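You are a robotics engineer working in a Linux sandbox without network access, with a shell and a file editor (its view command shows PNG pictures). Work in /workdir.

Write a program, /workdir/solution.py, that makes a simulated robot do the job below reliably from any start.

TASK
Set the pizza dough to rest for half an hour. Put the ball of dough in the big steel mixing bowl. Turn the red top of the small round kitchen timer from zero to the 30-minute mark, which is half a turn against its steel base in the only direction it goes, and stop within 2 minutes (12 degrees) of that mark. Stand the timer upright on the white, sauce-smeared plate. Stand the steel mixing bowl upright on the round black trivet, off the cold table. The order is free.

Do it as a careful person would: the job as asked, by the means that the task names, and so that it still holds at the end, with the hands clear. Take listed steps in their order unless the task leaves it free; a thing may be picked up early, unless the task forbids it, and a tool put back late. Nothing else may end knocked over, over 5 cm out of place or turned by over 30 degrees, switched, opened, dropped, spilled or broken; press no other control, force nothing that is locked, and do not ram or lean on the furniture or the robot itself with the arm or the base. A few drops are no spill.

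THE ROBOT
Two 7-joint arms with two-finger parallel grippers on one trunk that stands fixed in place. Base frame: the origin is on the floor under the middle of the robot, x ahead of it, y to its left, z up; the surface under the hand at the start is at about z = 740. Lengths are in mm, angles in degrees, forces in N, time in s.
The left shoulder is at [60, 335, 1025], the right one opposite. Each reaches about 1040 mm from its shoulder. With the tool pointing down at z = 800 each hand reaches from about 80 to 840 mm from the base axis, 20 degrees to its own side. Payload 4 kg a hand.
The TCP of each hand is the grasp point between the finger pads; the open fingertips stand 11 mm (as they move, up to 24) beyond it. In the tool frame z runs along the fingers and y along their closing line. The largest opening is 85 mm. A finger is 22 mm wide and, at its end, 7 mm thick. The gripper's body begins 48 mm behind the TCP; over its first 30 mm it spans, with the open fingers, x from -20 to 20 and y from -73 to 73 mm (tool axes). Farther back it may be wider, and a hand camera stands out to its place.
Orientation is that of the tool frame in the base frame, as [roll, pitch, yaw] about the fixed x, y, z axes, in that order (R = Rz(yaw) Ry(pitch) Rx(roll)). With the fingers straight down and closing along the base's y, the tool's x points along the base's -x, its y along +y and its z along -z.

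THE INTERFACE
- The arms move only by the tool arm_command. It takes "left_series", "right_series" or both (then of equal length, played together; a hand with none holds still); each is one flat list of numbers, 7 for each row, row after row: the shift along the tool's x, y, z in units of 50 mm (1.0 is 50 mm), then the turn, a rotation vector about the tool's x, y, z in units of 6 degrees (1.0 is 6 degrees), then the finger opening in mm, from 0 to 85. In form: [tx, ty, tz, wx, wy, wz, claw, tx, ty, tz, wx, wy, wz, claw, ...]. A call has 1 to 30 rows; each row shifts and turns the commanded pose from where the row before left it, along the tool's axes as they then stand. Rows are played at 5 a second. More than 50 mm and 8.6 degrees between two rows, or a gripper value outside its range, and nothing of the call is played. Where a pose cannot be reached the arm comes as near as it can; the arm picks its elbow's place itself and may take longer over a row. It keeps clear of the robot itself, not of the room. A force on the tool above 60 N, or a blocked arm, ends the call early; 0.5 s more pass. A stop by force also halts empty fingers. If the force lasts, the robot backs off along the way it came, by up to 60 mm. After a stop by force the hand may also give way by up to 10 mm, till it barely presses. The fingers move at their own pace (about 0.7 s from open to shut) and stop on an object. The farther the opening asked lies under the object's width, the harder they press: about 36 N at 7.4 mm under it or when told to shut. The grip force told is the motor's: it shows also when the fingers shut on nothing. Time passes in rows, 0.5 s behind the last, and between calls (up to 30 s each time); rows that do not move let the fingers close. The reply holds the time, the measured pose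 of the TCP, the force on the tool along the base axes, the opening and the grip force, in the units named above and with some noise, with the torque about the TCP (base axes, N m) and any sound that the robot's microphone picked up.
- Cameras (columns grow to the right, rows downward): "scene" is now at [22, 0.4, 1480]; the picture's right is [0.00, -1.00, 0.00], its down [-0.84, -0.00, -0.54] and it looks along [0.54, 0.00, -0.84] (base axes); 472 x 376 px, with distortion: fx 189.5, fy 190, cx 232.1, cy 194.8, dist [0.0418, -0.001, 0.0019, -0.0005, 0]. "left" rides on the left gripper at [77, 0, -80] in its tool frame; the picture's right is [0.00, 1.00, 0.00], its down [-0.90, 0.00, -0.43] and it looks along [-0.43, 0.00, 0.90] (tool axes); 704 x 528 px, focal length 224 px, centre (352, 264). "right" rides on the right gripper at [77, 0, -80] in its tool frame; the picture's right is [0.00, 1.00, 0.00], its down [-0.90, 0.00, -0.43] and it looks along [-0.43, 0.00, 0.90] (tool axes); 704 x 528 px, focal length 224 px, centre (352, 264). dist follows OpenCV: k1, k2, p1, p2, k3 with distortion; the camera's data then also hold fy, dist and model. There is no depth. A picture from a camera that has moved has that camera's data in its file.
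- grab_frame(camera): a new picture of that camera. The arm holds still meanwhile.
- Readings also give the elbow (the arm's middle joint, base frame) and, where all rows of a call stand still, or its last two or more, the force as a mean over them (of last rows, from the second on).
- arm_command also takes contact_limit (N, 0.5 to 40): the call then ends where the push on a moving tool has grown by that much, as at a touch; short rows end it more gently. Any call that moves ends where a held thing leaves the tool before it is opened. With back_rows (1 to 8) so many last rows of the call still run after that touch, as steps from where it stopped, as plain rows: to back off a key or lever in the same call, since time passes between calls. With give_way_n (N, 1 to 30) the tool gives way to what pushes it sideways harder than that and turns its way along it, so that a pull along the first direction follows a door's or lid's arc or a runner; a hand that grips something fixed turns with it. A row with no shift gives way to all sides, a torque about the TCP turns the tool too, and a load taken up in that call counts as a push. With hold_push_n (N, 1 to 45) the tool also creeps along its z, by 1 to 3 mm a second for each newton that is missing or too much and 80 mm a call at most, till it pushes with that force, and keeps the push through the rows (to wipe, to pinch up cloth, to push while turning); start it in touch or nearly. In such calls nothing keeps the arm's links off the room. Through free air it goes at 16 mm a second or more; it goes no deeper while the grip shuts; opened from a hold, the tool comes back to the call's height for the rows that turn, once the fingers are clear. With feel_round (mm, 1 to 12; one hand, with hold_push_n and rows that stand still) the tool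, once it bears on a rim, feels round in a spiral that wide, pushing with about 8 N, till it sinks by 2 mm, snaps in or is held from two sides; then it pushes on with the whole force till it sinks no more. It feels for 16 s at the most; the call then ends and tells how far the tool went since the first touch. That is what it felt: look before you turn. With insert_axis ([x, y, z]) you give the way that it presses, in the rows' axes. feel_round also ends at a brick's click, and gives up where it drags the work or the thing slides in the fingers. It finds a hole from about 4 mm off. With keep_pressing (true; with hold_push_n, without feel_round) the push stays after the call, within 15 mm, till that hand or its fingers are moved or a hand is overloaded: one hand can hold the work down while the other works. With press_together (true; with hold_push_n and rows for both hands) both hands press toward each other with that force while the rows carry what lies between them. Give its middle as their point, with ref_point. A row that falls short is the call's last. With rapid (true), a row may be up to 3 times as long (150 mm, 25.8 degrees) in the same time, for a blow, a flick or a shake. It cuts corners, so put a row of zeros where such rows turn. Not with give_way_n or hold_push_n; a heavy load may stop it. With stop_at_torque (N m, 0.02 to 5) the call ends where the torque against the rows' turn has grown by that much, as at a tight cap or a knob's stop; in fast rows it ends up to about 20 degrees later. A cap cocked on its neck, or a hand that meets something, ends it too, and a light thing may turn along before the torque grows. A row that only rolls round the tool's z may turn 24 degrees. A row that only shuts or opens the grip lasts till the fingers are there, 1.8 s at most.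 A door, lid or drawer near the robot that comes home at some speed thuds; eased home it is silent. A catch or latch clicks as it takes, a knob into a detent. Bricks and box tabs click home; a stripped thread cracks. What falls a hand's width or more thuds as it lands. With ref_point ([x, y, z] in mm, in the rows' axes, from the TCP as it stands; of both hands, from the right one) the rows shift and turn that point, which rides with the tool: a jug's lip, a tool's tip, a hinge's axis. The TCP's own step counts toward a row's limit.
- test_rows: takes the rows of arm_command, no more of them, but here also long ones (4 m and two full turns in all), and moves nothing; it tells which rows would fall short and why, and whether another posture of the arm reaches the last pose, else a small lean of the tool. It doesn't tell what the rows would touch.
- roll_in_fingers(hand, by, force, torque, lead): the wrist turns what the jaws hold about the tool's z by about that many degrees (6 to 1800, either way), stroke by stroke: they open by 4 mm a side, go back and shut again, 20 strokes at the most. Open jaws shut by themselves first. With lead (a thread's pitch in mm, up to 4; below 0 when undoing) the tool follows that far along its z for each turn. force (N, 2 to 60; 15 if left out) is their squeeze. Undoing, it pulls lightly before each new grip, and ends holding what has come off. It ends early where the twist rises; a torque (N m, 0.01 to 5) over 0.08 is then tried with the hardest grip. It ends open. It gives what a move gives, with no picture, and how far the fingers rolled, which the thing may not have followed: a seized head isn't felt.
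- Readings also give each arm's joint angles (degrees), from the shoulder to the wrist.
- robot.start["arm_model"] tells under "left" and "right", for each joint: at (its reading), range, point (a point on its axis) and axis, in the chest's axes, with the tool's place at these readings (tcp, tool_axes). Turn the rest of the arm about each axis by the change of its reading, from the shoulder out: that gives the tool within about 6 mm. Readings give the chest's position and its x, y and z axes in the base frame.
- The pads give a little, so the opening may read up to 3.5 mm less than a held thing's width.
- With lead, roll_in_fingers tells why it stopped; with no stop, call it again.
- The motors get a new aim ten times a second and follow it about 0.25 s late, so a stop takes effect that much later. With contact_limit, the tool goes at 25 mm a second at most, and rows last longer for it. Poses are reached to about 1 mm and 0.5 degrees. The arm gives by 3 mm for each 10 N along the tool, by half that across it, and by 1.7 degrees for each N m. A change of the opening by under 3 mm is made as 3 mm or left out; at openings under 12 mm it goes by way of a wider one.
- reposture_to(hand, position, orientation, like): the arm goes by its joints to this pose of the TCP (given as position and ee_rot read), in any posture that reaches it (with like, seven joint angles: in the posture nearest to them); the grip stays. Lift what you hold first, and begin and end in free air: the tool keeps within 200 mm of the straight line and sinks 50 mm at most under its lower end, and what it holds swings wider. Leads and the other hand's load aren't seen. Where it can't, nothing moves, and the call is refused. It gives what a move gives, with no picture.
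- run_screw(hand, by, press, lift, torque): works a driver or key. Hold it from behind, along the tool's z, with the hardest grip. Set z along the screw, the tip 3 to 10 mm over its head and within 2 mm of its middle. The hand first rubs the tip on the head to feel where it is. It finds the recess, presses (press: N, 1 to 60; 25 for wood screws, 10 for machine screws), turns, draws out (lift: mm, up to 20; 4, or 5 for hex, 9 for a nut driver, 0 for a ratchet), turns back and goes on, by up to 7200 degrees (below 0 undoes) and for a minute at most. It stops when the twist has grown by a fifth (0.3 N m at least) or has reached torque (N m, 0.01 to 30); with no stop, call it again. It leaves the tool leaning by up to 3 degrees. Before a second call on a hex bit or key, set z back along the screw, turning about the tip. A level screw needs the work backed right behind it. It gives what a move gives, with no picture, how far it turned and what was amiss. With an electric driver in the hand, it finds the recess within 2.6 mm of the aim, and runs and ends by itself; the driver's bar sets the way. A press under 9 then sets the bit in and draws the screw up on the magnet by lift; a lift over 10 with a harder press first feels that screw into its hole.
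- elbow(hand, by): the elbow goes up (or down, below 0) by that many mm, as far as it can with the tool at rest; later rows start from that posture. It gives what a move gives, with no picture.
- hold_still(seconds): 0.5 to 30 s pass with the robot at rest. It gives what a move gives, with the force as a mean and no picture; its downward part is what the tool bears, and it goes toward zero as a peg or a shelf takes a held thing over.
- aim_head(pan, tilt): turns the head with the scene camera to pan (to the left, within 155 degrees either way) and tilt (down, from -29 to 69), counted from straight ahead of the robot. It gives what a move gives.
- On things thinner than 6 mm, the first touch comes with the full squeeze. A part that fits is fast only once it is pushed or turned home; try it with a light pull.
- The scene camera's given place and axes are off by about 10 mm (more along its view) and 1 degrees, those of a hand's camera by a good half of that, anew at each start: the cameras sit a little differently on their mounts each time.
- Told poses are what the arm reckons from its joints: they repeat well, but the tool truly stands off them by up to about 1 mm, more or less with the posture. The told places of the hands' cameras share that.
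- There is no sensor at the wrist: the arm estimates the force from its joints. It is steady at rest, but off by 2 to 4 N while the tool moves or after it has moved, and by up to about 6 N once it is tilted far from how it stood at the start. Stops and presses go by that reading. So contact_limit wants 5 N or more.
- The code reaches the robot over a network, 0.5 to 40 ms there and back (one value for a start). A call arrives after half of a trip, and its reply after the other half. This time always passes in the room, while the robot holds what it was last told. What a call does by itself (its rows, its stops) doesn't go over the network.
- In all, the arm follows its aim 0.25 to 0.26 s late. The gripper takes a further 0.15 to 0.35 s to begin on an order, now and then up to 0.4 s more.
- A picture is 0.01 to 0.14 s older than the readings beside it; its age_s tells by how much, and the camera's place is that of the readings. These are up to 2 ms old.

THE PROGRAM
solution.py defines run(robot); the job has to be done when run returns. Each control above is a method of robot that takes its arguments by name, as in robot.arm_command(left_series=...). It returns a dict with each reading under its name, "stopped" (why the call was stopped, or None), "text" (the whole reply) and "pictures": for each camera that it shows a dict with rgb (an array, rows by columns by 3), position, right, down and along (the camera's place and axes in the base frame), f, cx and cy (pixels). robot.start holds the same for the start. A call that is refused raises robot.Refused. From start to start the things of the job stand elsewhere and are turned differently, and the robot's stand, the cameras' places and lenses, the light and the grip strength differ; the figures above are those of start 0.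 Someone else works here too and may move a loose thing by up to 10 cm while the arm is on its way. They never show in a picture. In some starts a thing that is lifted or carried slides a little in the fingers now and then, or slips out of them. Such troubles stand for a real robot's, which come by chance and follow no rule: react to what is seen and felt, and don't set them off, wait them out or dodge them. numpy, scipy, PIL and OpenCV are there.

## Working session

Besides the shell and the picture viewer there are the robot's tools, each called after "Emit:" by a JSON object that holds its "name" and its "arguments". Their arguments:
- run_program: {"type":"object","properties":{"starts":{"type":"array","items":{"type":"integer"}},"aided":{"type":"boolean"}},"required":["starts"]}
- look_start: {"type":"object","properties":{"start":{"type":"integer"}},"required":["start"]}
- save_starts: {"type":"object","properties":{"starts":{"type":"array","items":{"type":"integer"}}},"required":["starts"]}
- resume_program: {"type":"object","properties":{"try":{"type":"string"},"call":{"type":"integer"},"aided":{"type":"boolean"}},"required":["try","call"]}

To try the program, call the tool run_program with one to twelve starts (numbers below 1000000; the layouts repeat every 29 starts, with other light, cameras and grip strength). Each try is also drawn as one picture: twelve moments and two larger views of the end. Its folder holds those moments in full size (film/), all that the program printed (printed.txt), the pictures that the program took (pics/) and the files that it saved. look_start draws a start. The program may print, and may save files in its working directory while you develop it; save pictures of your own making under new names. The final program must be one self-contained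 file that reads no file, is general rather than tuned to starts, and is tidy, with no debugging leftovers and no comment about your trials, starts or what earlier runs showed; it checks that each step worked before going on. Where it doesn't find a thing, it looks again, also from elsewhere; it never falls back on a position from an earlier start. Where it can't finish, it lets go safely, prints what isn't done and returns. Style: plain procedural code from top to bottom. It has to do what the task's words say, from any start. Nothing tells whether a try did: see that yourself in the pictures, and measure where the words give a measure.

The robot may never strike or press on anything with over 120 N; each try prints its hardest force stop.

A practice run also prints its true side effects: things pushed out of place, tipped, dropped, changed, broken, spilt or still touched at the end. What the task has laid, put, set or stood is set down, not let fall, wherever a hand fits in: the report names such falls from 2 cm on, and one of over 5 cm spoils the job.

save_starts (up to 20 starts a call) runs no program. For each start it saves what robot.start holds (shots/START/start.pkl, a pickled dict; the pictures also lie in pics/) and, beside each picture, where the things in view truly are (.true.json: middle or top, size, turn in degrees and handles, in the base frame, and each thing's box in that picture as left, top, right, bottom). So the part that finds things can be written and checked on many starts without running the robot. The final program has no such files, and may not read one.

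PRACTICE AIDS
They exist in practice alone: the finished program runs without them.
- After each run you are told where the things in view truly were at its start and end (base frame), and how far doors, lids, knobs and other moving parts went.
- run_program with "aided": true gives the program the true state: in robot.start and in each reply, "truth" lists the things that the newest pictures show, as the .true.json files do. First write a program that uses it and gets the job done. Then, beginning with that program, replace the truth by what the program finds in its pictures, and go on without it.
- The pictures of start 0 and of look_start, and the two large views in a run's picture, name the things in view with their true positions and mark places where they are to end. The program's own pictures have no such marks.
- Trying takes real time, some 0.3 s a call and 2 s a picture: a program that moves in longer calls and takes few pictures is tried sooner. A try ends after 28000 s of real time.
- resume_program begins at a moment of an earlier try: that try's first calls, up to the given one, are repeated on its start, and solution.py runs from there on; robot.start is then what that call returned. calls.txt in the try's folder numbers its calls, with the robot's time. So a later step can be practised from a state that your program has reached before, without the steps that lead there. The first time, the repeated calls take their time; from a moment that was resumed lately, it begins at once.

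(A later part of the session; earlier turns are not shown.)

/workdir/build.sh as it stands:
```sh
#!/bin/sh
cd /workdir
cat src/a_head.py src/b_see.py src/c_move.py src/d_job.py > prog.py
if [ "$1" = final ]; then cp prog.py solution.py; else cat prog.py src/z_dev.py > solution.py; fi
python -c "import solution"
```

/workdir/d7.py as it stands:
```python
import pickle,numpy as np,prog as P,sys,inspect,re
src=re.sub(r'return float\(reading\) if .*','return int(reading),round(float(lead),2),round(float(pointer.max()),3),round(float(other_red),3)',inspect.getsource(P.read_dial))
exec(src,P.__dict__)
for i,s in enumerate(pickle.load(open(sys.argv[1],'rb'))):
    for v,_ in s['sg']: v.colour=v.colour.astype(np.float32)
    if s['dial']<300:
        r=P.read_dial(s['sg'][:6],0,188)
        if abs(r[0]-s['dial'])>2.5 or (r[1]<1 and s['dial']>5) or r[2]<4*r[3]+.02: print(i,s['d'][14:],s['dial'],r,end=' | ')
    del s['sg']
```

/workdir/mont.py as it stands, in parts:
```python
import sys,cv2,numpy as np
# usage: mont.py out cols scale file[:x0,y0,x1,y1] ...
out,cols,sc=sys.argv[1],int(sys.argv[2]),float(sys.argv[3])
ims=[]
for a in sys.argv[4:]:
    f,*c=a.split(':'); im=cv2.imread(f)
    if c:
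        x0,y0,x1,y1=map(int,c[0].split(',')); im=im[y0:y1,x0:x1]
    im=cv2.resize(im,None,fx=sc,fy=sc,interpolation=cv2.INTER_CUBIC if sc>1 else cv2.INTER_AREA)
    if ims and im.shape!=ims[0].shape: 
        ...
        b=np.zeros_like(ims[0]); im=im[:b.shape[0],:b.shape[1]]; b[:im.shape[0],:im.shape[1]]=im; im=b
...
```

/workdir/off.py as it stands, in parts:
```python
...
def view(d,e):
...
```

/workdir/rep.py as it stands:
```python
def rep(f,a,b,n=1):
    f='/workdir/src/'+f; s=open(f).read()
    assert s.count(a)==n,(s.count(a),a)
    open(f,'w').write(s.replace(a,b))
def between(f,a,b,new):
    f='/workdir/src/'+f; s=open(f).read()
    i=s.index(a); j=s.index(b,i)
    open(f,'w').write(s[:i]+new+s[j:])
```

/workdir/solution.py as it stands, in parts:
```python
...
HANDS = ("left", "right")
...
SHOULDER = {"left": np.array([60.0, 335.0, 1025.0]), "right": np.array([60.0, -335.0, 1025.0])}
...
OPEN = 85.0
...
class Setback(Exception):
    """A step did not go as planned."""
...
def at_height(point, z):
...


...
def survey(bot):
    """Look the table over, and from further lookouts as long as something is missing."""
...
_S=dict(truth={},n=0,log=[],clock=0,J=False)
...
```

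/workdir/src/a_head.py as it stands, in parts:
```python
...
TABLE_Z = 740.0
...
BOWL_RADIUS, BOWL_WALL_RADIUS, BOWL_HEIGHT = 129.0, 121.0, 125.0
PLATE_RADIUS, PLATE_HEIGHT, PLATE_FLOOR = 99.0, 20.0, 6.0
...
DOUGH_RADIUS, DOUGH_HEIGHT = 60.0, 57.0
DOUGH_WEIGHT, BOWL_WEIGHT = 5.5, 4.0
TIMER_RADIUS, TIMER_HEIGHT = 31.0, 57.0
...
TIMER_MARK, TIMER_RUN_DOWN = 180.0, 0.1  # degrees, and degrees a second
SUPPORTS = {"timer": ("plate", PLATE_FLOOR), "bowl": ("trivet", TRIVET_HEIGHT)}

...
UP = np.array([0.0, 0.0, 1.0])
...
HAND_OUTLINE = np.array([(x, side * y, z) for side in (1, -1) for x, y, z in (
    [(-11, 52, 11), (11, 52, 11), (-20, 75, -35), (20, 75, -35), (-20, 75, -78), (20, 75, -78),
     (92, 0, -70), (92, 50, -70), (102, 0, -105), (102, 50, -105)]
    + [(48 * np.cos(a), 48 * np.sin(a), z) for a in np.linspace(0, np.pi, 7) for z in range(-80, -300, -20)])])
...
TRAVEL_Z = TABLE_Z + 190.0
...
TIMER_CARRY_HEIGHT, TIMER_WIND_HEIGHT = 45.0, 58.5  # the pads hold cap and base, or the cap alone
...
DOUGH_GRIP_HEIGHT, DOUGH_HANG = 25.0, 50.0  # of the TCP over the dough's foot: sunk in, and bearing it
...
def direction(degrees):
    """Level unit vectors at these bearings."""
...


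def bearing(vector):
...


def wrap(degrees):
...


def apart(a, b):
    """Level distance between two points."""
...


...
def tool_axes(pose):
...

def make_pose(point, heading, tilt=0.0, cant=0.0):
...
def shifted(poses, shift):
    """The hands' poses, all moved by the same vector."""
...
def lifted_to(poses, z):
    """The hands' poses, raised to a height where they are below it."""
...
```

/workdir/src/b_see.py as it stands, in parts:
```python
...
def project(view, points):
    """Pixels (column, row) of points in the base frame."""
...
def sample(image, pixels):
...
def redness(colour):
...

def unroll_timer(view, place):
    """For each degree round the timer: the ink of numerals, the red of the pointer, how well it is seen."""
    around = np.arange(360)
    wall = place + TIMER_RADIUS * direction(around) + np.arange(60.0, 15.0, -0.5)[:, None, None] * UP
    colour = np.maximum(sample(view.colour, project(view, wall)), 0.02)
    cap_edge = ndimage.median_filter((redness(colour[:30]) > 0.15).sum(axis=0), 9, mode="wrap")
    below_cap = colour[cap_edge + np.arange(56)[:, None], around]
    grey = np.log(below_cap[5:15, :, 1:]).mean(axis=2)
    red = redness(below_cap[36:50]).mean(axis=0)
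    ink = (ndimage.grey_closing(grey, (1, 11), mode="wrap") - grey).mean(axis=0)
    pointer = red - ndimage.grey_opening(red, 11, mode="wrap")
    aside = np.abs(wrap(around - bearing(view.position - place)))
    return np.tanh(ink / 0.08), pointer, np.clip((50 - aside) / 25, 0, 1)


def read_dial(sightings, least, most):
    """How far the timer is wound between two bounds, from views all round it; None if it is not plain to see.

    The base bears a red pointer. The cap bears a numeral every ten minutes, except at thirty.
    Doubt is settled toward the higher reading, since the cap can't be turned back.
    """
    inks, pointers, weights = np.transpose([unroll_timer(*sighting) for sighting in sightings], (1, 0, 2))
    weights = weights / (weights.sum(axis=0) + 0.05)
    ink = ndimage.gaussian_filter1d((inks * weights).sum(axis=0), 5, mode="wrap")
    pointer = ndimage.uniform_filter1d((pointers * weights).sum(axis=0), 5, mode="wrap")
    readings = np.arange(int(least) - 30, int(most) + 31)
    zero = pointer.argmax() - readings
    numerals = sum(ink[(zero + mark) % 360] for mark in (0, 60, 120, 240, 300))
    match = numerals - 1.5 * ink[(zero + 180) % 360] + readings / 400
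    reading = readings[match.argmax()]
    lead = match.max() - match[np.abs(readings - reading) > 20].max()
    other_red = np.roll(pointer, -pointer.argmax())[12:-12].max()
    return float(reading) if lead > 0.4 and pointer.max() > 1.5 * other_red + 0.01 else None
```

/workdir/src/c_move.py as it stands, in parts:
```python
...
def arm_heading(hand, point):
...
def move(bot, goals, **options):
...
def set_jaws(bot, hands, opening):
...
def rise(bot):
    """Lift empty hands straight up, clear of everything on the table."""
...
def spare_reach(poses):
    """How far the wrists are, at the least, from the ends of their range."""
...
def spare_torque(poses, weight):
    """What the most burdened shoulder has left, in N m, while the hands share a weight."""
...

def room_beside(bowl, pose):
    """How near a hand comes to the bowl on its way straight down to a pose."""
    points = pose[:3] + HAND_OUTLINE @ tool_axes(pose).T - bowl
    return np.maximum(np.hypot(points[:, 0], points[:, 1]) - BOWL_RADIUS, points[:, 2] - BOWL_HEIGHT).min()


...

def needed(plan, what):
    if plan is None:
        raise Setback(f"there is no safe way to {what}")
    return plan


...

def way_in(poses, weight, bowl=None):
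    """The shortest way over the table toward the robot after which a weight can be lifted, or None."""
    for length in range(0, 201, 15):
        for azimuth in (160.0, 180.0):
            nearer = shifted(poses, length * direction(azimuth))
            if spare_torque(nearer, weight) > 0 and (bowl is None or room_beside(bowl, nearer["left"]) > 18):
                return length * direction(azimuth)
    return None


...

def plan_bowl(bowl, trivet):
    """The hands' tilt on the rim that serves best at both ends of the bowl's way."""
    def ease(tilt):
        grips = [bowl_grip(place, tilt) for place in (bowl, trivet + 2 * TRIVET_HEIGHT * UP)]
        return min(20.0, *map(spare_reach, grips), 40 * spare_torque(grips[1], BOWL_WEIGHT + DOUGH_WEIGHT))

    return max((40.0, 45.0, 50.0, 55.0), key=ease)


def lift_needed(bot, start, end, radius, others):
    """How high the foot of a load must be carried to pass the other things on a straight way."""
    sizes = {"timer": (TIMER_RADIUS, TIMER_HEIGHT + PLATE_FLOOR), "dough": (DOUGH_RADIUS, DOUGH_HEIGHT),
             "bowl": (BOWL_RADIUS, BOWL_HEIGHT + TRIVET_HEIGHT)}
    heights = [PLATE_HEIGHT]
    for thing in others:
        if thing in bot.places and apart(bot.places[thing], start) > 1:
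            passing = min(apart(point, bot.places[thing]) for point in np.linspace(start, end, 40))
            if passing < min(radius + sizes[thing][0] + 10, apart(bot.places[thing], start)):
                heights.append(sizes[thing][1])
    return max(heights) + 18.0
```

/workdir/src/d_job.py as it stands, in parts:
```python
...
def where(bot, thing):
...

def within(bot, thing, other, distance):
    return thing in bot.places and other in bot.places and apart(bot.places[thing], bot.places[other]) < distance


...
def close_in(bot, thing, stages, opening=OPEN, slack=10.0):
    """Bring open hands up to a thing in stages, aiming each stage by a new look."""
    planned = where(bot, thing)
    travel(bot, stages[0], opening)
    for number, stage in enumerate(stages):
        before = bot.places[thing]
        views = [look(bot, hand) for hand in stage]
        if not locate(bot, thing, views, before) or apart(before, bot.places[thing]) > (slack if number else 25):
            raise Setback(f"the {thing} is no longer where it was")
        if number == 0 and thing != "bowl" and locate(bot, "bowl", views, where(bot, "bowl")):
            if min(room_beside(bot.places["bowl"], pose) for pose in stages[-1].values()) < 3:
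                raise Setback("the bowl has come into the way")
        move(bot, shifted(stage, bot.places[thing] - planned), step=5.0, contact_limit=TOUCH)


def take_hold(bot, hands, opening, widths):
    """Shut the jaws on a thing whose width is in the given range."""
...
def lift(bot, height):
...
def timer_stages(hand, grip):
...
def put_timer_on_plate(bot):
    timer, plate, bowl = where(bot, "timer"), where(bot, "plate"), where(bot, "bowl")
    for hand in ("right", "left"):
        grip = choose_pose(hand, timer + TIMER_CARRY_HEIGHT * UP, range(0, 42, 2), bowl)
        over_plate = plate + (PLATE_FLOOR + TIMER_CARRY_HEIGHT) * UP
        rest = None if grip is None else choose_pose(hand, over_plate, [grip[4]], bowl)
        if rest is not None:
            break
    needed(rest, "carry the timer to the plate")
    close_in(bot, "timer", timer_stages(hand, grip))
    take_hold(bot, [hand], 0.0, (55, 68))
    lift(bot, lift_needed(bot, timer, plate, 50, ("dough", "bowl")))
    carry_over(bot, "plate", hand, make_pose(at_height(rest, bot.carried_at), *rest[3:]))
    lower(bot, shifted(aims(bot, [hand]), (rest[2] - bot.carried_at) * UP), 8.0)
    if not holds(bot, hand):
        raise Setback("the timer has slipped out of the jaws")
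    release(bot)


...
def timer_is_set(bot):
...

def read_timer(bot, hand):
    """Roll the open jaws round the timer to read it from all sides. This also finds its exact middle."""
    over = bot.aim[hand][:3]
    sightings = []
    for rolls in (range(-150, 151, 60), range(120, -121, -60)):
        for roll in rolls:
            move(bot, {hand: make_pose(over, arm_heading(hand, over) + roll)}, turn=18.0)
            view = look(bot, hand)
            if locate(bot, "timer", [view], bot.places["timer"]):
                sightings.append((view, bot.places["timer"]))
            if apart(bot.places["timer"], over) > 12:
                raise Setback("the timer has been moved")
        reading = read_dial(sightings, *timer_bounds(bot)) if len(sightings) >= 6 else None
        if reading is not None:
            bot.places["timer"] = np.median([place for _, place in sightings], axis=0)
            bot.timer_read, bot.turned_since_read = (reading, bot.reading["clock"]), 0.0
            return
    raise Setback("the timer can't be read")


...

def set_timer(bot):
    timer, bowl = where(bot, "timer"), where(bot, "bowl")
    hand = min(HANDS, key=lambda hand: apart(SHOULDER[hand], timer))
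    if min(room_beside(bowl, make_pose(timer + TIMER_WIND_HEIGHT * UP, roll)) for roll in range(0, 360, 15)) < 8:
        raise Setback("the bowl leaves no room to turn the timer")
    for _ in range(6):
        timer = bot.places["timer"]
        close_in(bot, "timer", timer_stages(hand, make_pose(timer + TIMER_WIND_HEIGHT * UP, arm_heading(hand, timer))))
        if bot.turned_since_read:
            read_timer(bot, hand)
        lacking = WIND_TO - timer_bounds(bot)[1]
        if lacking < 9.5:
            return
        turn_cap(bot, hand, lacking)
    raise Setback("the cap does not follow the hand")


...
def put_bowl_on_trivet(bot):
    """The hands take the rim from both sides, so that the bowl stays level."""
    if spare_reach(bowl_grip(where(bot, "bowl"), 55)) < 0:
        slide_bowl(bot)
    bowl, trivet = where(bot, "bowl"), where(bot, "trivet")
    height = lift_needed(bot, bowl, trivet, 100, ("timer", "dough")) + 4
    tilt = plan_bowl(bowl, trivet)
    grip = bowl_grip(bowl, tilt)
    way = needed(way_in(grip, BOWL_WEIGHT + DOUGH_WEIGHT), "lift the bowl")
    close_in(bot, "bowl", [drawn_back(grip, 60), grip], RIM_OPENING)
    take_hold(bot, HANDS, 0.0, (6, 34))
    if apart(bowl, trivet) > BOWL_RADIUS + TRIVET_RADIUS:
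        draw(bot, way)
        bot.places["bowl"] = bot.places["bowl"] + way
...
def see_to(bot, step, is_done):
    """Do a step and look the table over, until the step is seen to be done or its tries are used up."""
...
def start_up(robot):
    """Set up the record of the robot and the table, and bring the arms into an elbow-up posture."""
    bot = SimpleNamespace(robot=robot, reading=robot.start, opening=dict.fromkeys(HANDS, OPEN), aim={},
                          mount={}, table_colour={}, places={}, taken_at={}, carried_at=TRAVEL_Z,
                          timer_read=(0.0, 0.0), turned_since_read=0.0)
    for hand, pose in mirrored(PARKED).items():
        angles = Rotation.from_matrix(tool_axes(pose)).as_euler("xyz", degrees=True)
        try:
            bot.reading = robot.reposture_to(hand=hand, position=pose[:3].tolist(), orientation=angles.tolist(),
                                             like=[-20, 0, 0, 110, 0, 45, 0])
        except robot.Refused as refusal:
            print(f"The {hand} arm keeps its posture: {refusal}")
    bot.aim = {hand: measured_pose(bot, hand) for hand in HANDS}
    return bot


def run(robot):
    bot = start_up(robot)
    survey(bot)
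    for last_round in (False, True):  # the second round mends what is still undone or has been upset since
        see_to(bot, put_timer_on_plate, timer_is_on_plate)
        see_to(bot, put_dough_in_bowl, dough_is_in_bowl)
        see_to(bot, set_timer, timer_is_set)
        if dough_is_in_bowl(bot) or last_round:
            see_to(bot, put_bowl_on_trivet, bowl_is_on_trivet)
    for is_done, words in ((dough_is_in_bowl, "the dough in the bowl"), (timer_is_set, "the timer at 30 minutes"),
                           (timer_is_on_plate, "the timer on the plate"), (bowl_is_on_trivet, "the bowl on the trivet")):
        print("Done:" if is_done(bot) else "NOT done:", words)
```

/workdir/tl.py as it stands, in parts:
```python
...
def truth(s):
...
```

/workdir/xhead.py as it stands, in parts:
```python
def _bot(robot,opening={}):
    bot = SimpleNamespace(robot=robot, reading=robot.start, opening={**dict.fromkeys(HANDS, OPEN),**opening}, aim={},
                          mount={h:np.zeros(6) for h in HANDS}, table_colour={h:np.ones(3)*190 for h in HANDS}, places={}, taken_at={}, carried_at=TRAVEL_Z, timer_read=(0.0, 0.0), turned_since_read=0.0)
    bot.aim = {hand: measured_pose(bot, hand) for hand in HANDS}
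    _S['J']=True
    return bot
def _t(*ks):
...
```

View /tmp/a.png

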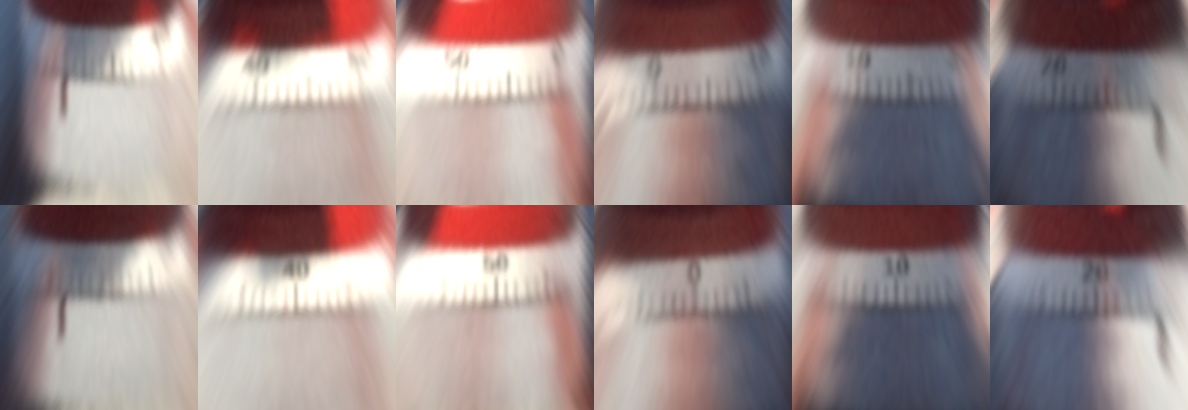

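```bash
cd /workdir && python - <<'EOF'
from rep import *
between('b_see.py','def unroll_timer','def read_dial','''def unroll_timer(view, place):
    """For each degree round the timer: the ink of numerals, that of the pointer, and how well it is seen."""
    around = np.arange(360)
    wall = place + TIMER_RADIUS * direction(around) + np.arange(60.0, 15.0, -0.5)[:, None, None] * UP
    colour = np.maximum(sample(view.colour, project(view, wall)), 0.02)
    cap_edge = ndimage.median_filter((redness(colour[:30]) > 0.15).sum(axis=0), 9, mode="wrap")
    green = np.log(colour[cap_edge + np.arange(52)[:, None], around, 1])
    thin_lines = ndimage.grey_closing(green, (1, 11), mode="wrap") - green
    numerals, pointer = np.tanh(thin_lines[5:15].mean(axis=0) / 0.08), np.median(thin_lines[36:], axis=0)
    aside = np.abs(wrap(around - bearing(view.position - place)))
    return numerals, pointer, np.clip((50 - aside) / 25, 0, 1)


''')
rep('b_see.py','''    other_red = np.roll(pointer, -pointer.argmax())[12:-12].max()
    return float(reading) if lead > 0.4 and pointer.max() > 1.5 * other_red + 0.01 else None
''','''    other_line = np.roll(pointer, -pointer.argmax())[12:-12].max()
    return float(reading) if lead > 0.4 and pointer.max() > 1.5 * other_line + 0.03 else None
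''')
# obstacles by name
rep('a_head.py','''SUPPORTS = {''','''OBSTACLES = {"timer": (TIMER_RADIUS, TIMER_HEIGHT), "dough": (DOUGH_RADIUS, DOUGH_HEIGHT),
             "bowl": (BOWL_RADIUS, BOWL_HEIGHT)}
SUPPORTS = {''')
between('c_move.py','def room_beside','def needed','''def room_beside(pose, **places):
    """How near a hand comes to the named things on its way straight down to a pose."""
    room = np.inf
    for thing, place in places.items():
        radius, height = OBSTACLES[thing]
        x, y, z = (pose[:3] + HAND_OUTLINE @ tool_axes(pose).T - place).T
        room = min(room, np.maximum(np.hypot(x, y) - radius, z - height).min())
    return room


def choose_pose(hand, point, tilts, **places):
    """The easiest pose at a point that the hand reaches from above, clear of the named things; or None."""
    choices = []
    for tilt in tilts:
        for aside in range(-120, 121, 10):
            pose = make_pose(point, arm_heading(hand, point) + aside, tilt)
            spare = min(spare_reach({hand: pose}), spare_reach(lifted_to({hand: pose}, TRAVEL_Z)) + 8)
            room = room_beside(pose, **places)
            if spare > 0 and room > 14:
                cramped = max(0, 15 - spare) + max(0, 45 - room) + 3 * max(0, 26 - room)
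                choices.append((tilt + 0.1 * abs(aside) + cramped, pose))
    return min(choices, key=lambda choice: choice[0], default=(0, None))[1]


''')
between('c_move.py','def way_in','def plan_bowl','''def way_in(poses, weight, **places):
    """The shortest way over the table toward the robot after which a weight can be lifted, or None."""
    for length in range(0, 201, 15):
        for azimuth in (160.0, 180.0):
            nearer = shifted(poses, length * direction(azimuth))
            if spare_torque(nearer, weight) > 0 and all(room_beside(pose, **places) > 18 for pose in nearer.values()):
                return length * direction(azimuth)
    return None


def plan_timer(timer, plate, **places):
    """A hand, its grip on the timer and its pose on the plate; or None."""
    for hand in ("right", "left"):
        grip = choose_pose(hand, timer + TIMER_CARRY_HEIGHT * UP, range(0, 42, 2), **places)
        if grip is not None:
            rest = choose_pose(hand, plate + (PLATE_FLOOR + TIMER_CARRY_HEIGHT) * UP, [grip[4]], **places)
            if rest is not None:
                return hand, grip, rest
    return None


def plan_dough(dough, bowl):
    """The left hand's grip on the dough, its way in and its pose in the bowl; or None."""
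    grip = choose_pose("left", dough + DOUGH_GRIP_HEIGHT * UP, range(24, 62, 2), bowl=bowl)
    rest = choose_pose("left", bowl + DOUGH_HANG * UP, range(20, 38, 2))
    if grip is None or rest is None:
        return None
    if room_beside(grip, bowl=bowl) < 24 or spare_torque({"left": rest}, DOUGH_WEIGHT) < 0:
        return None
    way = way_in(lifted_to({"left": grip}, dough[2] + DOUGH_HANG), DOUGH_WEIGHT, bowl=bowl)
    return None if way is None else (grip, way, rest)


''')
s=open('src/c_move.py').read(); i=s.index('def lift_needed')
open('src/c_move.py','w').write(s[:i]+'''def lift_needed(start, end, radius, **places):
    """How high over the table the foot of a load must be to pass the named things on a straight way."""
    heights = [PLATE_HEIGHT]
    for thing, place in places.items():
        passing = min(apart(point, place) for point in np.linspace(start, end, 40))
        if passing < min(radius + OBSTACLES[thing][0] + 10, apart(place, start)):
            heights.append(place[2] - TABLE_Z + OBSTACLES[thing][1])
    return max(heights) + 18.0


''')
rep('d_job.py','''def within(bot''','''def places_of(bot, *things):
    return {thing: bot.places[thing] for thing in things if thing in bot.places}


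def within(bot''')
rep('d_job.py','room_beside(bot.places["bowl"], pose) for','room_beside(pose, bowl=bot.places["bowl"]) for')
between('d_job.py','''    timer, plate, bowl = where(bot, "timer"), where(bot, "plate"), where(bot, "bowl")''','''    close_in(bot, "timer", timer_stages(hand, grip))''','''    timer, plate, others = where(bot, "timer"), where(bot, "plate"), places_of(bot, "bowl", "dough")
    hand, grip, rest = needed(plan_timer(timer, plate, **others), "carry the timer to the plate")
''')
rep('d_job.py','lift(bot, lift_needed(bot, timer, plate, 50, ("dough", "bowl")))','lift(bot, lift_needed(timer, plate, 50, **others))')
rep('d_job.py','room_beside(bowl, make_pose(timer + TIMER_WIND_HEIGHT * UP, roll))','room_beside(make_pose(timer + TIMER_WIND_HEIGHT * UP, roll), bowl=bowl)')
rep('d_job.py','lift_needed(bot, bowl, trivet, 100, ("timer", "dough"))','lift_needed(bowl, trivet, 100, **places_of(bot, "timer", "dough"))')
EOF
./build.sh; sed -i 's/other_red/other_line/; s/r\[2\]<4\*r\[3\]+.02/r[2]<5*r[3]/' d7.py; python d7.py /tmp/scans14.pkl; python d7.py /tmp/scans17.pkl; echo
cat > v6.py <<'EOF'
import tl,off,numpy as np,prog as P
np.set_printoptions(precision=0,suppress=True)
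rng=np.random.default_rng(0); n=bad=0; tilts=[];L=[];hands=[]
for s in range(29):
    t=tl.truth(s); c={k:np.array([*t[v]['centre'][:2],740.]) for k,v in off.N.items()}
    for i in range(14):
        p=c['timer']+rng.uniform(50,100)*P.direction(rng.uniform(0,360))
        if any(P.apart(p,c[k])<r+31 for k,r in dict(bowl=129,dough=60,plate=99,trivet=90).items()): continue
        n+=1; o=dict(bowl=c['bowl'],dough=c['dough']); pl=P.plan_timer(p,c['plate'],**o)
        if pl is None: bad+=1; print(s,p,'bowl',round(P.apart(p,c['bowl'])),'dough',round(P.apart(p,c['dough'])))
        else: tilts.append(pl[1][4]); L.append(P.lift_needed(p,c['plate'],50,**o)); hands.append(pl[0])
print(n,bad,np.unique(tilts,return_counts=True),np.unique(L,return_counts=True),np.unique(hands,return_counts=True))
EOF
time python v6.py
```

```text
9 18 173.2 (176, 1.51, 0.481, 0.023) | 31 99 178.8 (182, 0.92, 0.263, 0.06) | 32 99 174.8 (175, 0.72, 0.277, 0.038) | 33 99 170.9 (173, 0.84, 0.275, 0.046) | 34 99 167.0 (169, 0.82, 0.28, 0.038) | 36 99 156.2 (159, 1.08, 0.275, 0.033) | 37 99 152.4 (155, 0.97, 0.286, 0.035) | 38 99 148.4 (151, 1.12, 0.302, 0.033) | 
14 [704. 110. 740.] bowl 163 dough 130
18 [757.  16. 740.] bowl 195 dough 114
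396 2 (array([ 0.,  2.,  4.,  6.,  8., 10., 12., 14., 16., 18., 20., 22., 24.,
       26., 28., 30., 32., 34., 36., 38., 40.]), array([325,   6,   5,   3,   4,   3,   3,   3,   3,   4,   2,   2,   3,
         1,   3,   8,   2,   3,   2,   1,   8])) (array([38., 75.]), array([391,   3])) (array(['right'], dtype='<U5'), array([394]))
real	0m19.699s
user	0m19.839s
sys	0m0.052s
```

```bash
cd /workdir && python - <<'EOF'
from rep import *
rep('c_move.py','range(0, 42, 2), **places)','range(0, 58, 2), **places)')
rep('d_job.py','''def read_timer(bot, hand):''','''def timer_is_dealt_with(bot):
    """A timer that neither hand's camera can read is left as it was turned."""
    return timer_is_set(bot) or bot.failed_readings >= len(HANDS)


def read_timer(bot, hand):''')
rep('d_job.py','''    raise Setback("the timer can't be read")''','''    bot.failed_readings += 1
    raise Setback("the timer can't be read")''')
between('d_job.py','def set_timer','    for _ in range(6):','''def set_timer(bot):
    """Turn the cap by what is lacking and read the dial, until it shows the mark."""
    over = where(bot, "timer") + TIMER_WIND_HEIGHT * UP
    hand, other = sorted(HANDS, key=lambda hand: apart(SHOULDER[hand], over))
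    if bot.failed_readings and choose_pose(other, over, [0]) is not None:
        hand = other
    if min(room_beside(make_pose(over, roll), **places_of(bot, "bowl", "dough")) for roll in range(0, 360, 15)) < 8:
        raise Setback("there is no room to turn the timer")
''')
rep('d_job.py','see_to(bot, set_timer, timer_is_set)','see_to(bot, set_timer, timer_is_dealt_with)')
rep('d_job.py','turned_since_read=0.0)','turned_since_read=0.0, failed_readings=0)')
EOF
sed -i 's/turned_since_read=0.0)/turned_since_read=0.0, failed_readings=0)/' xhead.py; grep -E "^#(1[3-9]) " runs/017_start97/printed.txt | cut -c1-140
cat > x3.py <<'EOF'
def _run(robot):
    bot=_bot(robot,{'right':0.0}); _S['J']=False; hand='right'
    plate=np.array([512.,-293.,740.]); p=plate+_R*direction(86.0)
    move(bot,{hand:make_pose(at_height(p,bot.aim[hand][2]),*bot.aim[hand][3:])},step=25.)
    set_jaws(bot,[hand],OPEN); rise(bot); bot.robot.grab_frame(camera=hand); _t('timer','plate')
EOF
./build.sh && cat xhead.py x3.py >> solution.py && echo "_R=108" >> solution.py
```

```text
#13 t30.2 close_in<put_timer_on_plate R [533.4 -34.1 785.6] F[0.6 0.2 1. ] gap 85.1/0.1 T[532.0, -33.0, 757.0]/0
#14 t32.1 set_jaws<take_hold<put_timer_on_plate R [532.8 -33.7 785.4] F[1.1 0.1 0.8] gap 61.6/36.6 T[532.0, -34.0, 757.0]/0
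#15 t33.4 lift<put_timer_on_plate R [532.9 -34.  823.3] F[ 2.  -0.3 -2.9] gap 61.6/36.4 T[532.0, -34.0, 795.0]/0
#16 t36.1 carry_over<put_timer_on_plate R [ 511.5 -295.8  824.4] F[-0.1  0.6 -2.8] gap 61.6/37.1 T[511.0, -296.0, 796.0]/0
#18 t39.0 lower<put_timer_on_plate R [ 511.6 -295.6  791.7] F[ 0.7 -1.   0.5] gap 61.6/36.8 T[511.0, -296.0, 763.0]/0 stopped in row 11 (rig
#19 t40.4 set_jaws<release<put_timer_on_plate R [ 511.7 -295.6  791.7] F[ 0.9 -0.7 -0.1] gap 85.1/0.1 T[511.0, -296.0, 763.0]/0
```

Emit:
{"name": "resume_program", "arguments": {"try": "017_start97", "call": 15, "aided": true}}

```text
start 97: the program ran to its end; ended at 39 s after 4 calls; force stops 0; side effects: none; picture: runs/018_start97/film.png
truly, at the start (base frame, mm): dough ball middle [820.0, 0.0, 765.0]; steel mixing bowl middle [742.0, 232.0, 802.0], turned -107.0 degrees; dial middle [532.0, -33.0, 788.0], turned to 0.0 degrees (shut 0.0, open 355.0); kitchen timer middle [532.0, -33.0, 757.0], turned 38.0 degrees; side plate middle [512.0, -293.0, 750.0], turned 116.0 degrees; trivet middle [800.0, -180.0, 749.0], turned -90.0 degrees
truly, at the end (base frame, mm): dough ball middle [820.0, 0.0, 765.0]; steel mixing bowl middle [742.0, 232.0, 802.0], turned -107.0 degrees; dial middle [524.0, -161.0, 795.0], turned to 1.3 degrees (shut 0.0, open 355.0); kitchen timer middle [523.0, -177.0, 769.0], turned 51.0 degrees; side plate middle [512.0, -293.0, 750.0], turned 116.0 degrees; trivet middle [800.0, -180.0, 749.0], turned -90.0 degrees; kitchen scale tare button middle [704.0, -425.0, 759.0], slid to -0.0 (shut 0.0, open 2.0); kitchen scale middle [790.0, -370.0, 749.0], turned -90.0 degrees
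truly, parts that move: dial turns from 0 (shut) to 355 (open) degrees: 0 at the start, 0 to 1.5 on the way, 1.3 at the end; kitchen scale tare button slides from 0 (shut) to 2 (open) mm: -0 at the start, -0 to -0 on the way, -0 at the end
```

```bash
cd /workdir && grep "T {" runs/018*/printed.txt; sed -i 's/^_R=108/_R=88/' solution.py
```

```text
      T {'name': 'kitchen timer', 'centre': [523.0, -177.0, 769.0], 'yaw': 51.0, 'tilt': 30, 'foot_top_z': [733.0, 805.0]}
      T {'name': 'side plate', 'centre': [512.0, -293.0, 750.0], 'yaw': 116.0, 'tilt': 0, 'foot_top_z': [740.0, 760.0]}
```

Emit:
{"name": "resume_program", "arguments": {"try": "017_start97", "call": 15, "aided": true}}

```text
start 97: the program ran to its end; ended at 39 s after 4 calls; force stops 0; side effects: none; picture: runs/019_start97/film.png
truly, at the start (base frame, mm): dough ball middle [820.0, 0.0, 765.0]; steel mixing bowl middle [742.0, 232.0, 802.0], turned -107.0 degrees; dial middle [532.0, -33.0, 788.0], turned to 0.0 degrees (shut 0.0, open 355.0); kitchen timer middle [532.0, -33.0, 757.0], turned 38.0 degrees; side plate middle [512.0, -293.0, 750.0], turned 116.0 degrees; trivet middle [800.0, -180.0, 749.0], turned -90.0 degrees
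truly, at the end (base frame, mm): dough ball middle [820.0, 0.0, 765.0]; steel mixing bowl middle [742.0, 232.0, 802.0], turned -107.0 degrees; dial middle [519.0, -228.0, 801.0], turned to 0.0 degrees (shut 0.0, open 355.0); kitchen timer middle [520.0, -217.0, 772.0], turned 39.0 degrees; side plate middle [512.0, -293.0, 750.0], turned 116.0 degrees; trivet middle [800.0, -180.0, 749.0], turned -90.0 degrees; kitchen scale tare button middle [704.0, -425.0, 759.0], slid to -0.0 (shut 0.0, open 2.0); kitchen scale middle [790.0, -370.0, 749.0], turned -90.0 degrees
truly, parts that move: dial turns from 0 (shut) to 355 (open) degrees: 0 at the start, 0 to 0 on the way, 0 at the end; kitchen scale tare button slides from 0 (shut) to 2 (open) mm: -0 at the start, -0 to -0 on the way, -0 at the end
```

```bash
cd /workdir && grep "T {" runs/019*/printed.txt; python mont.py /tmp/a.png 2 0.8 $(ls runs/018*/pics/*right.png | tail -1) $(ls runs/019*/pics/*right.png | tail -1)
```

```text
      T {'name': 'kitchen timer', 'centre': [520.0, -217.0, 772.0], 'yaw': 39.0, 'tilt': 20, 'foot_top_z': [741.0, 804.0]}
      T {'name': 'side plate', 'centre': [512.0, -293.0, 750.0], 'yaw': 116.0, 'tilt': 0, 'foot_top_z': [740.0, 760.0]}
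```

View /tmp/a.png

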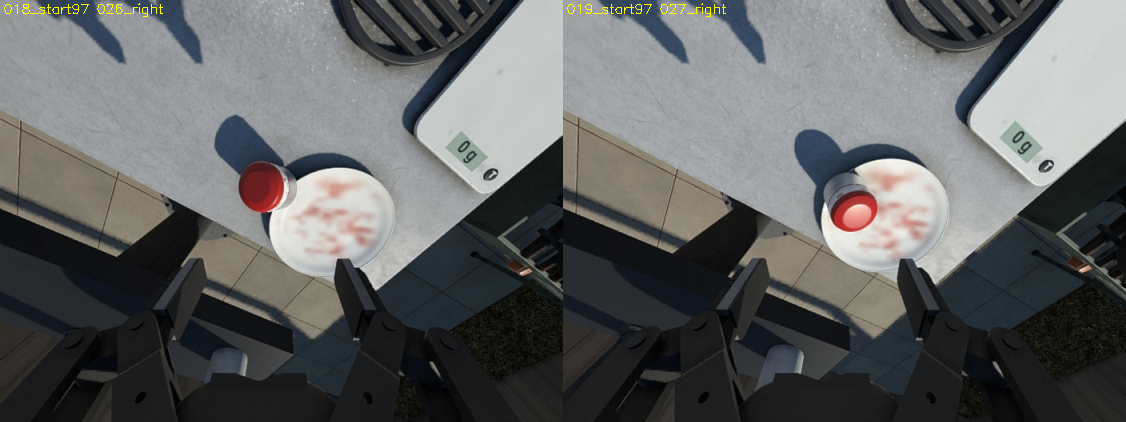

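```bash
cd /workdir && tail -4 runs/018_start97/calls.txt | cut -c1-100; cat > mk.py <<'EOF'
# usage: mk.py run_dir xfile : dev solution for a resume, with that run's camera calibration
import sys,off,os
os.system('./build.sh')
L=off.log(sys.argv[1]); m={e['hand']:e['mount'].tolist() for e in L}; t={e['hand']:e['tc'].tolist() for e in L}
h=open('xhead.py').read().replace('{h:np.zeros(6) for h in HANDS}',f'{{h:np.array(v) for h,v in {m}.items()}}').replace('{h:np.ones(3)*190 for h in HANDS}',f'{{h:np.array(v) for h,v in {t}.items()}}')
open('solution.py','a').write(h+open(sys.argv[2]).read())
EOF
cat > x4.py <<'EOF'
def _run(robot):
    bot=_bot(robot); _S['J']=False
    survey(bot); see_to(bot,put_timer_on_plate,timer_is_on_plate); _t('timer','plate')
EOF
python mk.py runs/017_start97 x4.py
```

```text
16 36.1 s arm_command
17 37.4 s arm_command
18 39.0 s arm_command
19 39.0 s grab_frame
```

Emit:
{"name": "resume_program", "arguments": {"try": "018_start97", "call": 18, "aided": true}}

```text
start 97: the program ran to its end; ended at 119 s after 51 calls; force stops 0; side effects: none; picture: runs/020_start97/film.png
truly, at the start (base frame, mm): dough ball middle [820.0, 0.0, 765.0]; steel mixing bowl middle [742.0, 232.0, 802.0], turned -107.0 degrees; dial middle [532.0, -33.0, 788.0], turned to 0.0 degrees (shut 0.0, open 355.0); kitchen timer middle [532.0, -33.0, 757.0], turned 38.0 degrees; side plate middle [512.0, -293.0, 750.0], turned 116.0 degrees; trivet middle [800.0, -180.0, 749.0], turned -90.0 degrees
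truly, at the end (base frame, mm): dough ball middle [820.0, 0.0, 765.0]; steel mixing bowl middle [742.0, 232.0, 802.0], turned -107.0 degrees; dial middle [524.0, -160.0, 795.0], turned to 1.0 degrees (shut 0.0, open 355.0); kitchen timer middle [523.0, -175.0, 768.0], turned 51.0 degrees; side plate middle [512.0, -293.0, 750.0], turned 116.0 degrees; trivet middle [800.0, -180.0, 749.0], turned -90.0 degrees; kitchen scale tare button middle [704.0, -425.0, 759.0], slid to -0.0 (shut 0.0, open 2.0)
truly, parts that move: dial turns from 0 (shut) to 355 (open) degrees: 0 at the start, 0 to 1.5 on the way, 1 at the end; kitchen scale tare button slides from 0 (shut) to 2 (open) mm: -0 at the start, -0 to -0 on the way, -0 at the end
```

Emit:
{"name": "resume_program", "arguments": {"try": "019_start97", "call": 18, "aided": true}}

```text
start 97: the program ran to its end; ended at 110 s after 51 calls; force stops 0; side effects: none; picture: runs/021_start97/film.png
truly, at the start (base frame, mm): dough ball middle [820.0, 0.0, 765.0]; steel mixing bowl middle [742.0, 232.0, 802.0], turned -107.0 degrees; dial middle [532.0, -33.0, 788.0], turned to 0.0 degrees (shut 0.0, open 355.0); kitchen timer middle [532.0, -33.0, 757.0], turned 38.0 degrees; side plate middle [512.0, -293.0, 750.0], turned 116.0 degrees; trivet middle [800.0, -180.0, 749.0], turned -90.0 degrees
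truly, at the end (base frame, mm): dough ball middle [820.0, 0.0, 765.0]; steel mixing bowl middle [742.0, 232.0, 802.0], turned -107.0 degrees; dial middle [519.0, -228.0, 801.0], turned to 0.0 degrees (shut 0.0, open 355.0); kitchen timer middle [520.0, -217.0, 772.0], turned 39.0 degrees; side plate middle [512.0, -293.0, 750.0], turned 116.0 degrees; trivet middle [800.0, -180.0, 749.0], turned -90.0 degrees; kitchen scale tare button middle [704.0, -425.0, 759.0], slid to -0.0 (shut 0.0, open 2.0)
truly, parts that move: dial turns from 0 (shut) to 355 (open) degrees: 0 at the start, 0 to 0 on the way, 0 at the end; kitchen scale tare button slides from 0 (shut) to 2 (open) mm: -0 at the start, -0 to -0 on the way, -0 at the end
```

```bash
cd /workdir && for d in runs/020* runs/021*; do grep -vE "bowl|trivet|dough|plate #|survey|travel" $d/printed.txt | sed -E 's/<put_timer_on_plate//' | cut -c1-130 | head -24; done
```

```text
     timer #2l 0.03 [ 524.4 -165.7  740. ] err [ 1.4 11.3] LOW
     timer #2l 0.40 [ 524.9 -163.5  746. ] err [ 1.9 13.5] 
     timer #3r 0.33 [ 523.3 -160.3  740. ] err [ 0.3 16.7] LOW
     timer #3r 0.29 [ 523.1 -162.   746. ] err [ 0.1 15. ] LOW
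     timer #6r 0.66 [ 520.6 -162.5  740. ] err [-2.4 14.5] 
#7 t52.1 close_in R [ 521.9 -164.2  850.4] F[-0.4  0.3 -0.3] gap 85.1/0.1 T[523.0, -177.0, 769.0]/30
     timer #8r 0.46 [ 518.3 -163.2  740. ] err [-4.7 13.8] 
#9 t55.5 close_in R [ 519.1 -165.   785.2] F[ 1.6  0.  -0.2] gap 85.1/0.5 T[523.0, -176.0, 769.0]/29
     timer #10r -0.61 [ 507.7 -169.6  740. ] err [-15.3   6.4] LOW
Setback in put_timer_on_plate: the timer is no longer where it was
#11 t57.3 rise<let_go R [ 518.6 -164.4  931. ] F[ 0.8  0.2 -1. ] gap 85.1/0.1
#12 t58.8 set_jaws<let_go L [ 449.6  431.1 1059.3] F[-1.5 -1.5  0. ] gap 85.1/0.0 R [ 518.7 -164.2  930.6] F[ 0.9  0.3 -0.8] gap 8
     timer #14l 0.01 [ 524.  -164.2  740. ] err [ 1.  11.8] LOW
     timer #14l 0.41 [ 524.3 -161.7  746. ] err [ 1.3 14.3] 
     timer #15r 0.38 [ 523.3 -160.1  740. ] err [ 0.3 15.9] 
     timer #15r 0.32 [ 523.2 -162.   746. ] err [ 0.2 14. ] LOW
     timer #18r 0.65 [ 520.6 -162.6  740. ] err [-2.4 13.4] 
#19 t71.1 close_in R [ 521.4 -163.4  849.9] F[ 0.5 -0.3  0.1] gap 85.1/0.1 T[523.0, -176.0, 769.0]/29
     timer #20r 0.47 [ 518.4 -163.1  740. ] err [-4.6 12.9] 
#21 t74.6 close_in R [ 518.1 -164.2  785.6] F[0.4 0.3 0.1] gap 85.1/0.4 T[523.0, -175.0, 768.0]/29
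     timer #22r -0.65 [ 506.9 -170.2  740. ] err [-16.1   4.8] LOW
Setback in put_timer_on_plate: the timer is no longer where it was
#23 t77.2 rise<let_go R [ 519.2 -163.7  930. ] F[ 0.2 -0.7 -0.7] gap 85.1/0.1
#24 t78.7 set_jaws<let_go L [ 450.7  431.3 1059.7] F[ 1.3 -1.7  0.1] gap 85.1/0.1 R [ 519.2 -163.8  930.2] F[ 0.2 -0.8 -0.6] gap 8
     timer #2l -0.10 [ 518.1 -242.6  740. ] err [ -1.9 -25.6] LOW
     timer #2l -0.20 [ 518.4 -233.8  746. ] err [ -1.6 -16.8] LOW
     timer #3r 0.85 [ 518.3 -227.7  740. ] err [ -1.7 -10.7] 
     timer #3r 0.93 [ 518.2 -228.4  746. ] err [ -1.8 -11.4] 
     timer #6r 0.75 [ 515.  -228.7  746. ] err [ -5.  -11.7] 
#7 t49.9 close_in R [ 514.  -229.8  850.7] F[ 0.  -0.7 -0.6] gap 85.1/0.1 T[520.0, -217.0, 772.0]/20
     timer #8r 0.62 [ 514.2 -227.6  746. ] err [ -5.8 -10.6] 
#9 t52.9 close_in R [ 514.2 -228.7  792. ] F[-0.3  1.6  0.8] gap 85.1/0.0 T[520.0, -217.0, 772.0]/20
     timer #10r -0.04 [ 505.2 -222.9  746. ] err [-14.8  -5.9] LOW
Setback in put_timer_on_plate: the timer is no longer where it was
#11 t55.4 rise<let_go R [ 514.  -228.5  930.8] F[ 2.   1.3 -0.5] gap 85.1/0.1
#12 t56.1 set_jaws<let_go L [ 450.7  430.3 1059.9] F[-0.7 -1.6 -1.4] gap 85.1/0.0 R [ 513.9 -228.7  930.6] F[ 2.1  1.3 -0.5] gap 8
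     timer #14l -0.12 [ 518.9 -241.4  740. ] err [ -1.1 -24.4] LOW
     timer #14l -0.20 [ 518.5 -234.2  746. ] err [ -1.5 -17.2] LOW
     timer #15r 0.87 [ 518.6 -227.5  740. ] err [ -1.4 -10.5] 
     timer #15r 0.93 [ 518.7 -228.2  746. ] err [ -1.3 -11.2] 
     timer #18r 0.75 [ 515.5 -228.5  746. ] err [ -4.5 -11.5] 
#19 t67.8 close_in R [ 515.4 -228.9  849.3] F[ 1.2  0.6 -0.1] gap 85.1/0.1 T[520.0, -217.0, 772.0]/20
     timer #20r 0.61 [ 513.5 -227.7  746. ] err [ -6.5 -10.7] 
#21 t70.8 close_in R [ 514.1 -228.   790.8] F[ 0.6  0.6 -0.3] gap 85.1/0.2 T[520.0, -217.0, 772.0]/20
     timer #22r -0.03 [ 504.5 -222.4  746. ] err [-15.5  -5.4] LOW
Setback in put_timer_on_plate: the timer is no longer where it was
#23 t72.6 rise<let_go R [ 513.8 -228.   930.7] F[ 0.9  0.2 -2.6] gap 85.1/0.1
#24 t73.3 set_jaws<let_go L [ 450.4  430.1 1059.3] F[-2.1 -0.9 -0.6] gap 85.1/0.0 R [ 513.6 -227.8  929.9] F[ 0.5 -0.5 -2.5] gap 8
```

```bash
cd /workdir && python - <<'EOF'
from rep import *
rep('d_job.py','''    close_in(bot, "timer", timer_stages(hand, grip))
    take_hold(bot, [hand], 0.0, (55, 68))
''','''    stages = timer_stages(hand, grip)
    if apart(timer, plate) < PLATE_RADIUS + TIMER_RADIUS + 15:
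        stages.pop()  # it may lean on the plate's rim, and is then not recognised from close by
    close_in(bot, "timer", stages)
    take_hold(bot, [hand], 0.0, (55, 76))
''')
EOF
python mk.py runs/017_start97 x4.py
```

```text
(no output)
```

Emit:
{"name": "resume_program", "arguments": {"try": "018_start97", "call": 18, "aided": true}}

```text
start 97: the program ran to its end; ended at 69 s after 20 calls; force stops 0; side effects: none; picture: runs/022_start97/film.png
truly, at the start (base frame, mm): dough ball middle [820.0, 0.0, 765.0]; steel mixing bowl middle [742.0, 232.0, 802.0], turned -107.0 degrees; dial middle [532.0, -33.0, 788.0], turned to 0.0 degrees (shut 0.0, open 355.0); kitchen timer middle [532.0, -33.0, 757.0], turned 38.0 degrees; side plate middle [512.0, -293.0, 750.0], turned 116.0 degrees; trivet middle [800.0, -180.0, 749.0], turned -90.0 degrees
truly, at the end (base frame, mm): dough ball middle [820.0, 0.0, 765.0]; steel mixing bowl middle [742.0, 232.0, 802.0], turned -107.0 degrees; dial middle [510.0, -298.0, 794.0], turned to 0.9 degrees (shut 0.0, open 355.0); kitchen timer middle [510.0, -298.0, 763.0], turned 38.0 degrees; side plate middle [513.0, -294.0, 750.0], turned 118.0 degrees; trivet middle [800.0, -180.0, 749.0], turned -90.0 degrees; kitchen scale tare button middle [704.0, -425.0, 759.0], slid to -0.0 (shut 0.0, open 2.0)
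truly, parts that move: dial turns from 0 (shut) to 355 (open) degrees: 0 at the start, 0 to 1.5 on the way, 0.9 at the end; kitchen scale tare button slides from 0 (shut) to 2 (open) mm: -0 at the start, -0 to -0 on the way, -0 at the end
```

Emit:
{"name": "resume_program", "arguments": {"try": "019_start97", "call": 18, "aided": true}}

```text
start 97: the program ran to its end; ended at 70 s after 20 calls; force stops 0; side effects: none; picture: runs/023_start97/film.png
truly, at the start (base frame, mm): dough ball middle [820.0, 0.0, 765.0]; steel mixing bowl middle [742.0, 232.0, 802.0], turned -107.0 degrees; dial middle [532.0, -33.0, 788.0], turned to 0.0 degrees (shut 0.0, open 355.0); kitchen timer middle [532.0, -33.0, 757.0], turned 38.0 degrees; side plate middle [512.0, -293.0, 750.0], turned 116.0 degrees; trivet middle [800.0, -180.0, 749.0], turned -90.0 degrees
truly, at the end (base frame, mm): dough ball middle [820.0, 0.0, 765.0]; steel mixing bowl middle [742.0, 232.0, 802.0], turned -107.0 degrees; dial middle [516.0, -294.0, 794.0], turned to 0.1 degrees (shut 0.0, open 355.0); kitchen timer middle [516.0, -294.0, 763.0], turned 30.0 degrees; side plate middle [513.0, -293.0, 750.0], turned 117.0 degrees; trivet middle [800.0, -180.0, 749.0], turned -90.0 degrees; kitchen scale tare button middle [704.0, -425.0, 759.0], slid to -0.0 (shut 0.0, open 2.0)
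truly, parts that move: dial turns from 0 (shut) to 355 (open) degrees: 0 at the start, 0 to 0.1 on the way, 0.1 at the end; kitchen scale tare button slides from 0 (shut) to 2 (open) mm: -0 at the start, -0 to -0 on the way, -0 at the end
```

```bash
cd /workdir && for d in runs/022* runs/023*; do grep -E "take_hold|lift<|lower<|release|Setback|T \{" $d/printed.txt | sed -E 's/<put_timer_on_plate//' | cut -c1-130 | head -14; done
```

```text
#10 t55.7 set_jaws<take_hold R [ 520.8 -163.6  789.4] F[1.  0.  5.4] gap 68.9/35.7 T[522.0, -169.0, 765.0]/19
#11 t57.2 lift R [ 519.6 -164.8  823.8] F[ 0.2  1.2 -2.6] gap 64.7/35.5 T[519.0, -168.0, 794.0]/12
#14 t61.6 lower R [ 511.4 -297.2  798.9] F[ 0.  -0.8 -1.8] gap 64.7/35.9 T[510.0, -300.0, 769.0]/12 stopped in row 10 (right hand)
#15 t62.8 lower R [ 511.5 -296.9  798.8] F[-0.6 -0.8 -1.5] gap 64.7/35.8 T[510.0, -300.0, 769.0]/12 stopped in row 3 (right hand):
#16 t64.1 set_jaws<release R [ 511.5 -297.   798.9] F[ 0.  -0.5 -2. ] gap 85.1/0.0 T[510.0, -298.0, 763.0]/0
#17 t66.6 rise<release R [ 511.9 -296.5  929. ] F[ 0.4 -1.1 -1.3] gap 85.1/0.1 T[510.0, -298.0, 763.0]/0
      T {'name': 'kitchen timer', 'centre': [510.0, -298.0, 763.0], 'yaw': 38.0, 'tilt': 0, 'foot_top_z': [746.0, 781.0]}
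      T {'name': 'side plate', 'centre': [513.0, -294.0, 750.0], 'yaw': 118.0, 'tilt': 0, 'foot_top_z': [740.0, 760.0]}
#10 t56.5 set_jaws<take_hold R [ 513.9 -228.9  794.8] F[ 1.4 -0.4  4.5] gap 65.5/35.3 T[521.0, -224.0, 769.0]/12
#11 t58.4 lift R [ 513.4 -228.7  829.9] F[ 1.   0.1 -3. ] gap 64.1/36.7 T[521.0, -224.0, 802.0]/9
#14 t63.2 lower R [ 511.2 -295.4  795.7] F[-0.2  0.6 -2.5] gap 61.9/29.1 T[518.0, -294.0, 765.0]/2 stopped in row 12 (right hand):
#15 t64.5 lower R [ 510.4 -295.2  794.7] F[ 1.4 -0.4 -2.9] gap 61.6/28.6 T[516.0, -294.0, 764.0]/1 stopped in row 4 (right hand): 
#16 t65.8 set_jaws<release R [ 510.6 -295.2  794.8] F[ 0.6  0.5 -1.5] gap 84.8/0.1 T[516.0, -294.0, 763.0]/0
#17 t67.6 rise<release R [ 509.5 -295.8  930. ] F[ 1.5  1.3 -0.6] gap 84.8/0.1 T[516.0, -294.0, 763.0]/0
      T {'name': 'kitchen timer', 'centre': [516.0, -294.0, 763.0], 'yaw': 30.0, 'tilt': 0, 'foot_top_z': [746.0, 781.0]}
      T {'name': 'side plate', 'centre': [513.0, -293.0, 750.0], 'yaw': 117.0, 'tilt': 0, 'foot_top_z': [740.0, 760.0]}
```

```bash
cd /workdir && ./build.sh final && wc -l solution.py && awk 'length>118 {print FILENAME": "FNR": "length}' src/[a-d]*.py; python - <<'EOF'
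import ast,re
s=open('solution.py').read(); t=ast.parse(s)
names=[n.name for n in t.body if isinstance(n,(ast.FunctionDef,ast.ClassDef))]+[x.id for n in t.body if isinstance(n,ast.Assign) for x in ast.walk(n.targets[0]) if isinstance(x,ast.Name)]
print([n for n in names if len(re.findall(r'\b'+n+r'\b',s))<2])
EOF
python -m pyflakes solution.py 2>&1 | head; sed -n '/^def run/,$p' src/d_job.py
```

```text
1002 solution.py
src/d_job.py: 220: 119
src/d_job.py: 362: 121
['run']
python3.13: No module named pyflakes
def run(robot):
    bot = start_up(robot)
    survey(bot)
    for last_round in (False, True):  # the second round mends what is still undone or has been upset since
        see_to(bot, put_timer_on_plate, timer_is_on_plate)
        see_to(bot, put_dough_in_bowl, dough_is_in_bowl)
        see_to(bot, set_timer, timer_is_dealt_with)
        if dough_is_in_bowl(bot) or last_round:
            see_to(bot, put_bowl_on_trivet, bowl_is_on_trivet)
    for is_done, words in ((dough_is_in_bowl, "the dough in the bowl"), (timer_is_set, "the timer at 30 minutes"),
                           (timer_is_on_plate, "the timer on the plate"), (bowl_is_on_trivet, "the bowl on the trivet")):
        print("Done:" if is_done(bot) else "NOT done:", words)
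```

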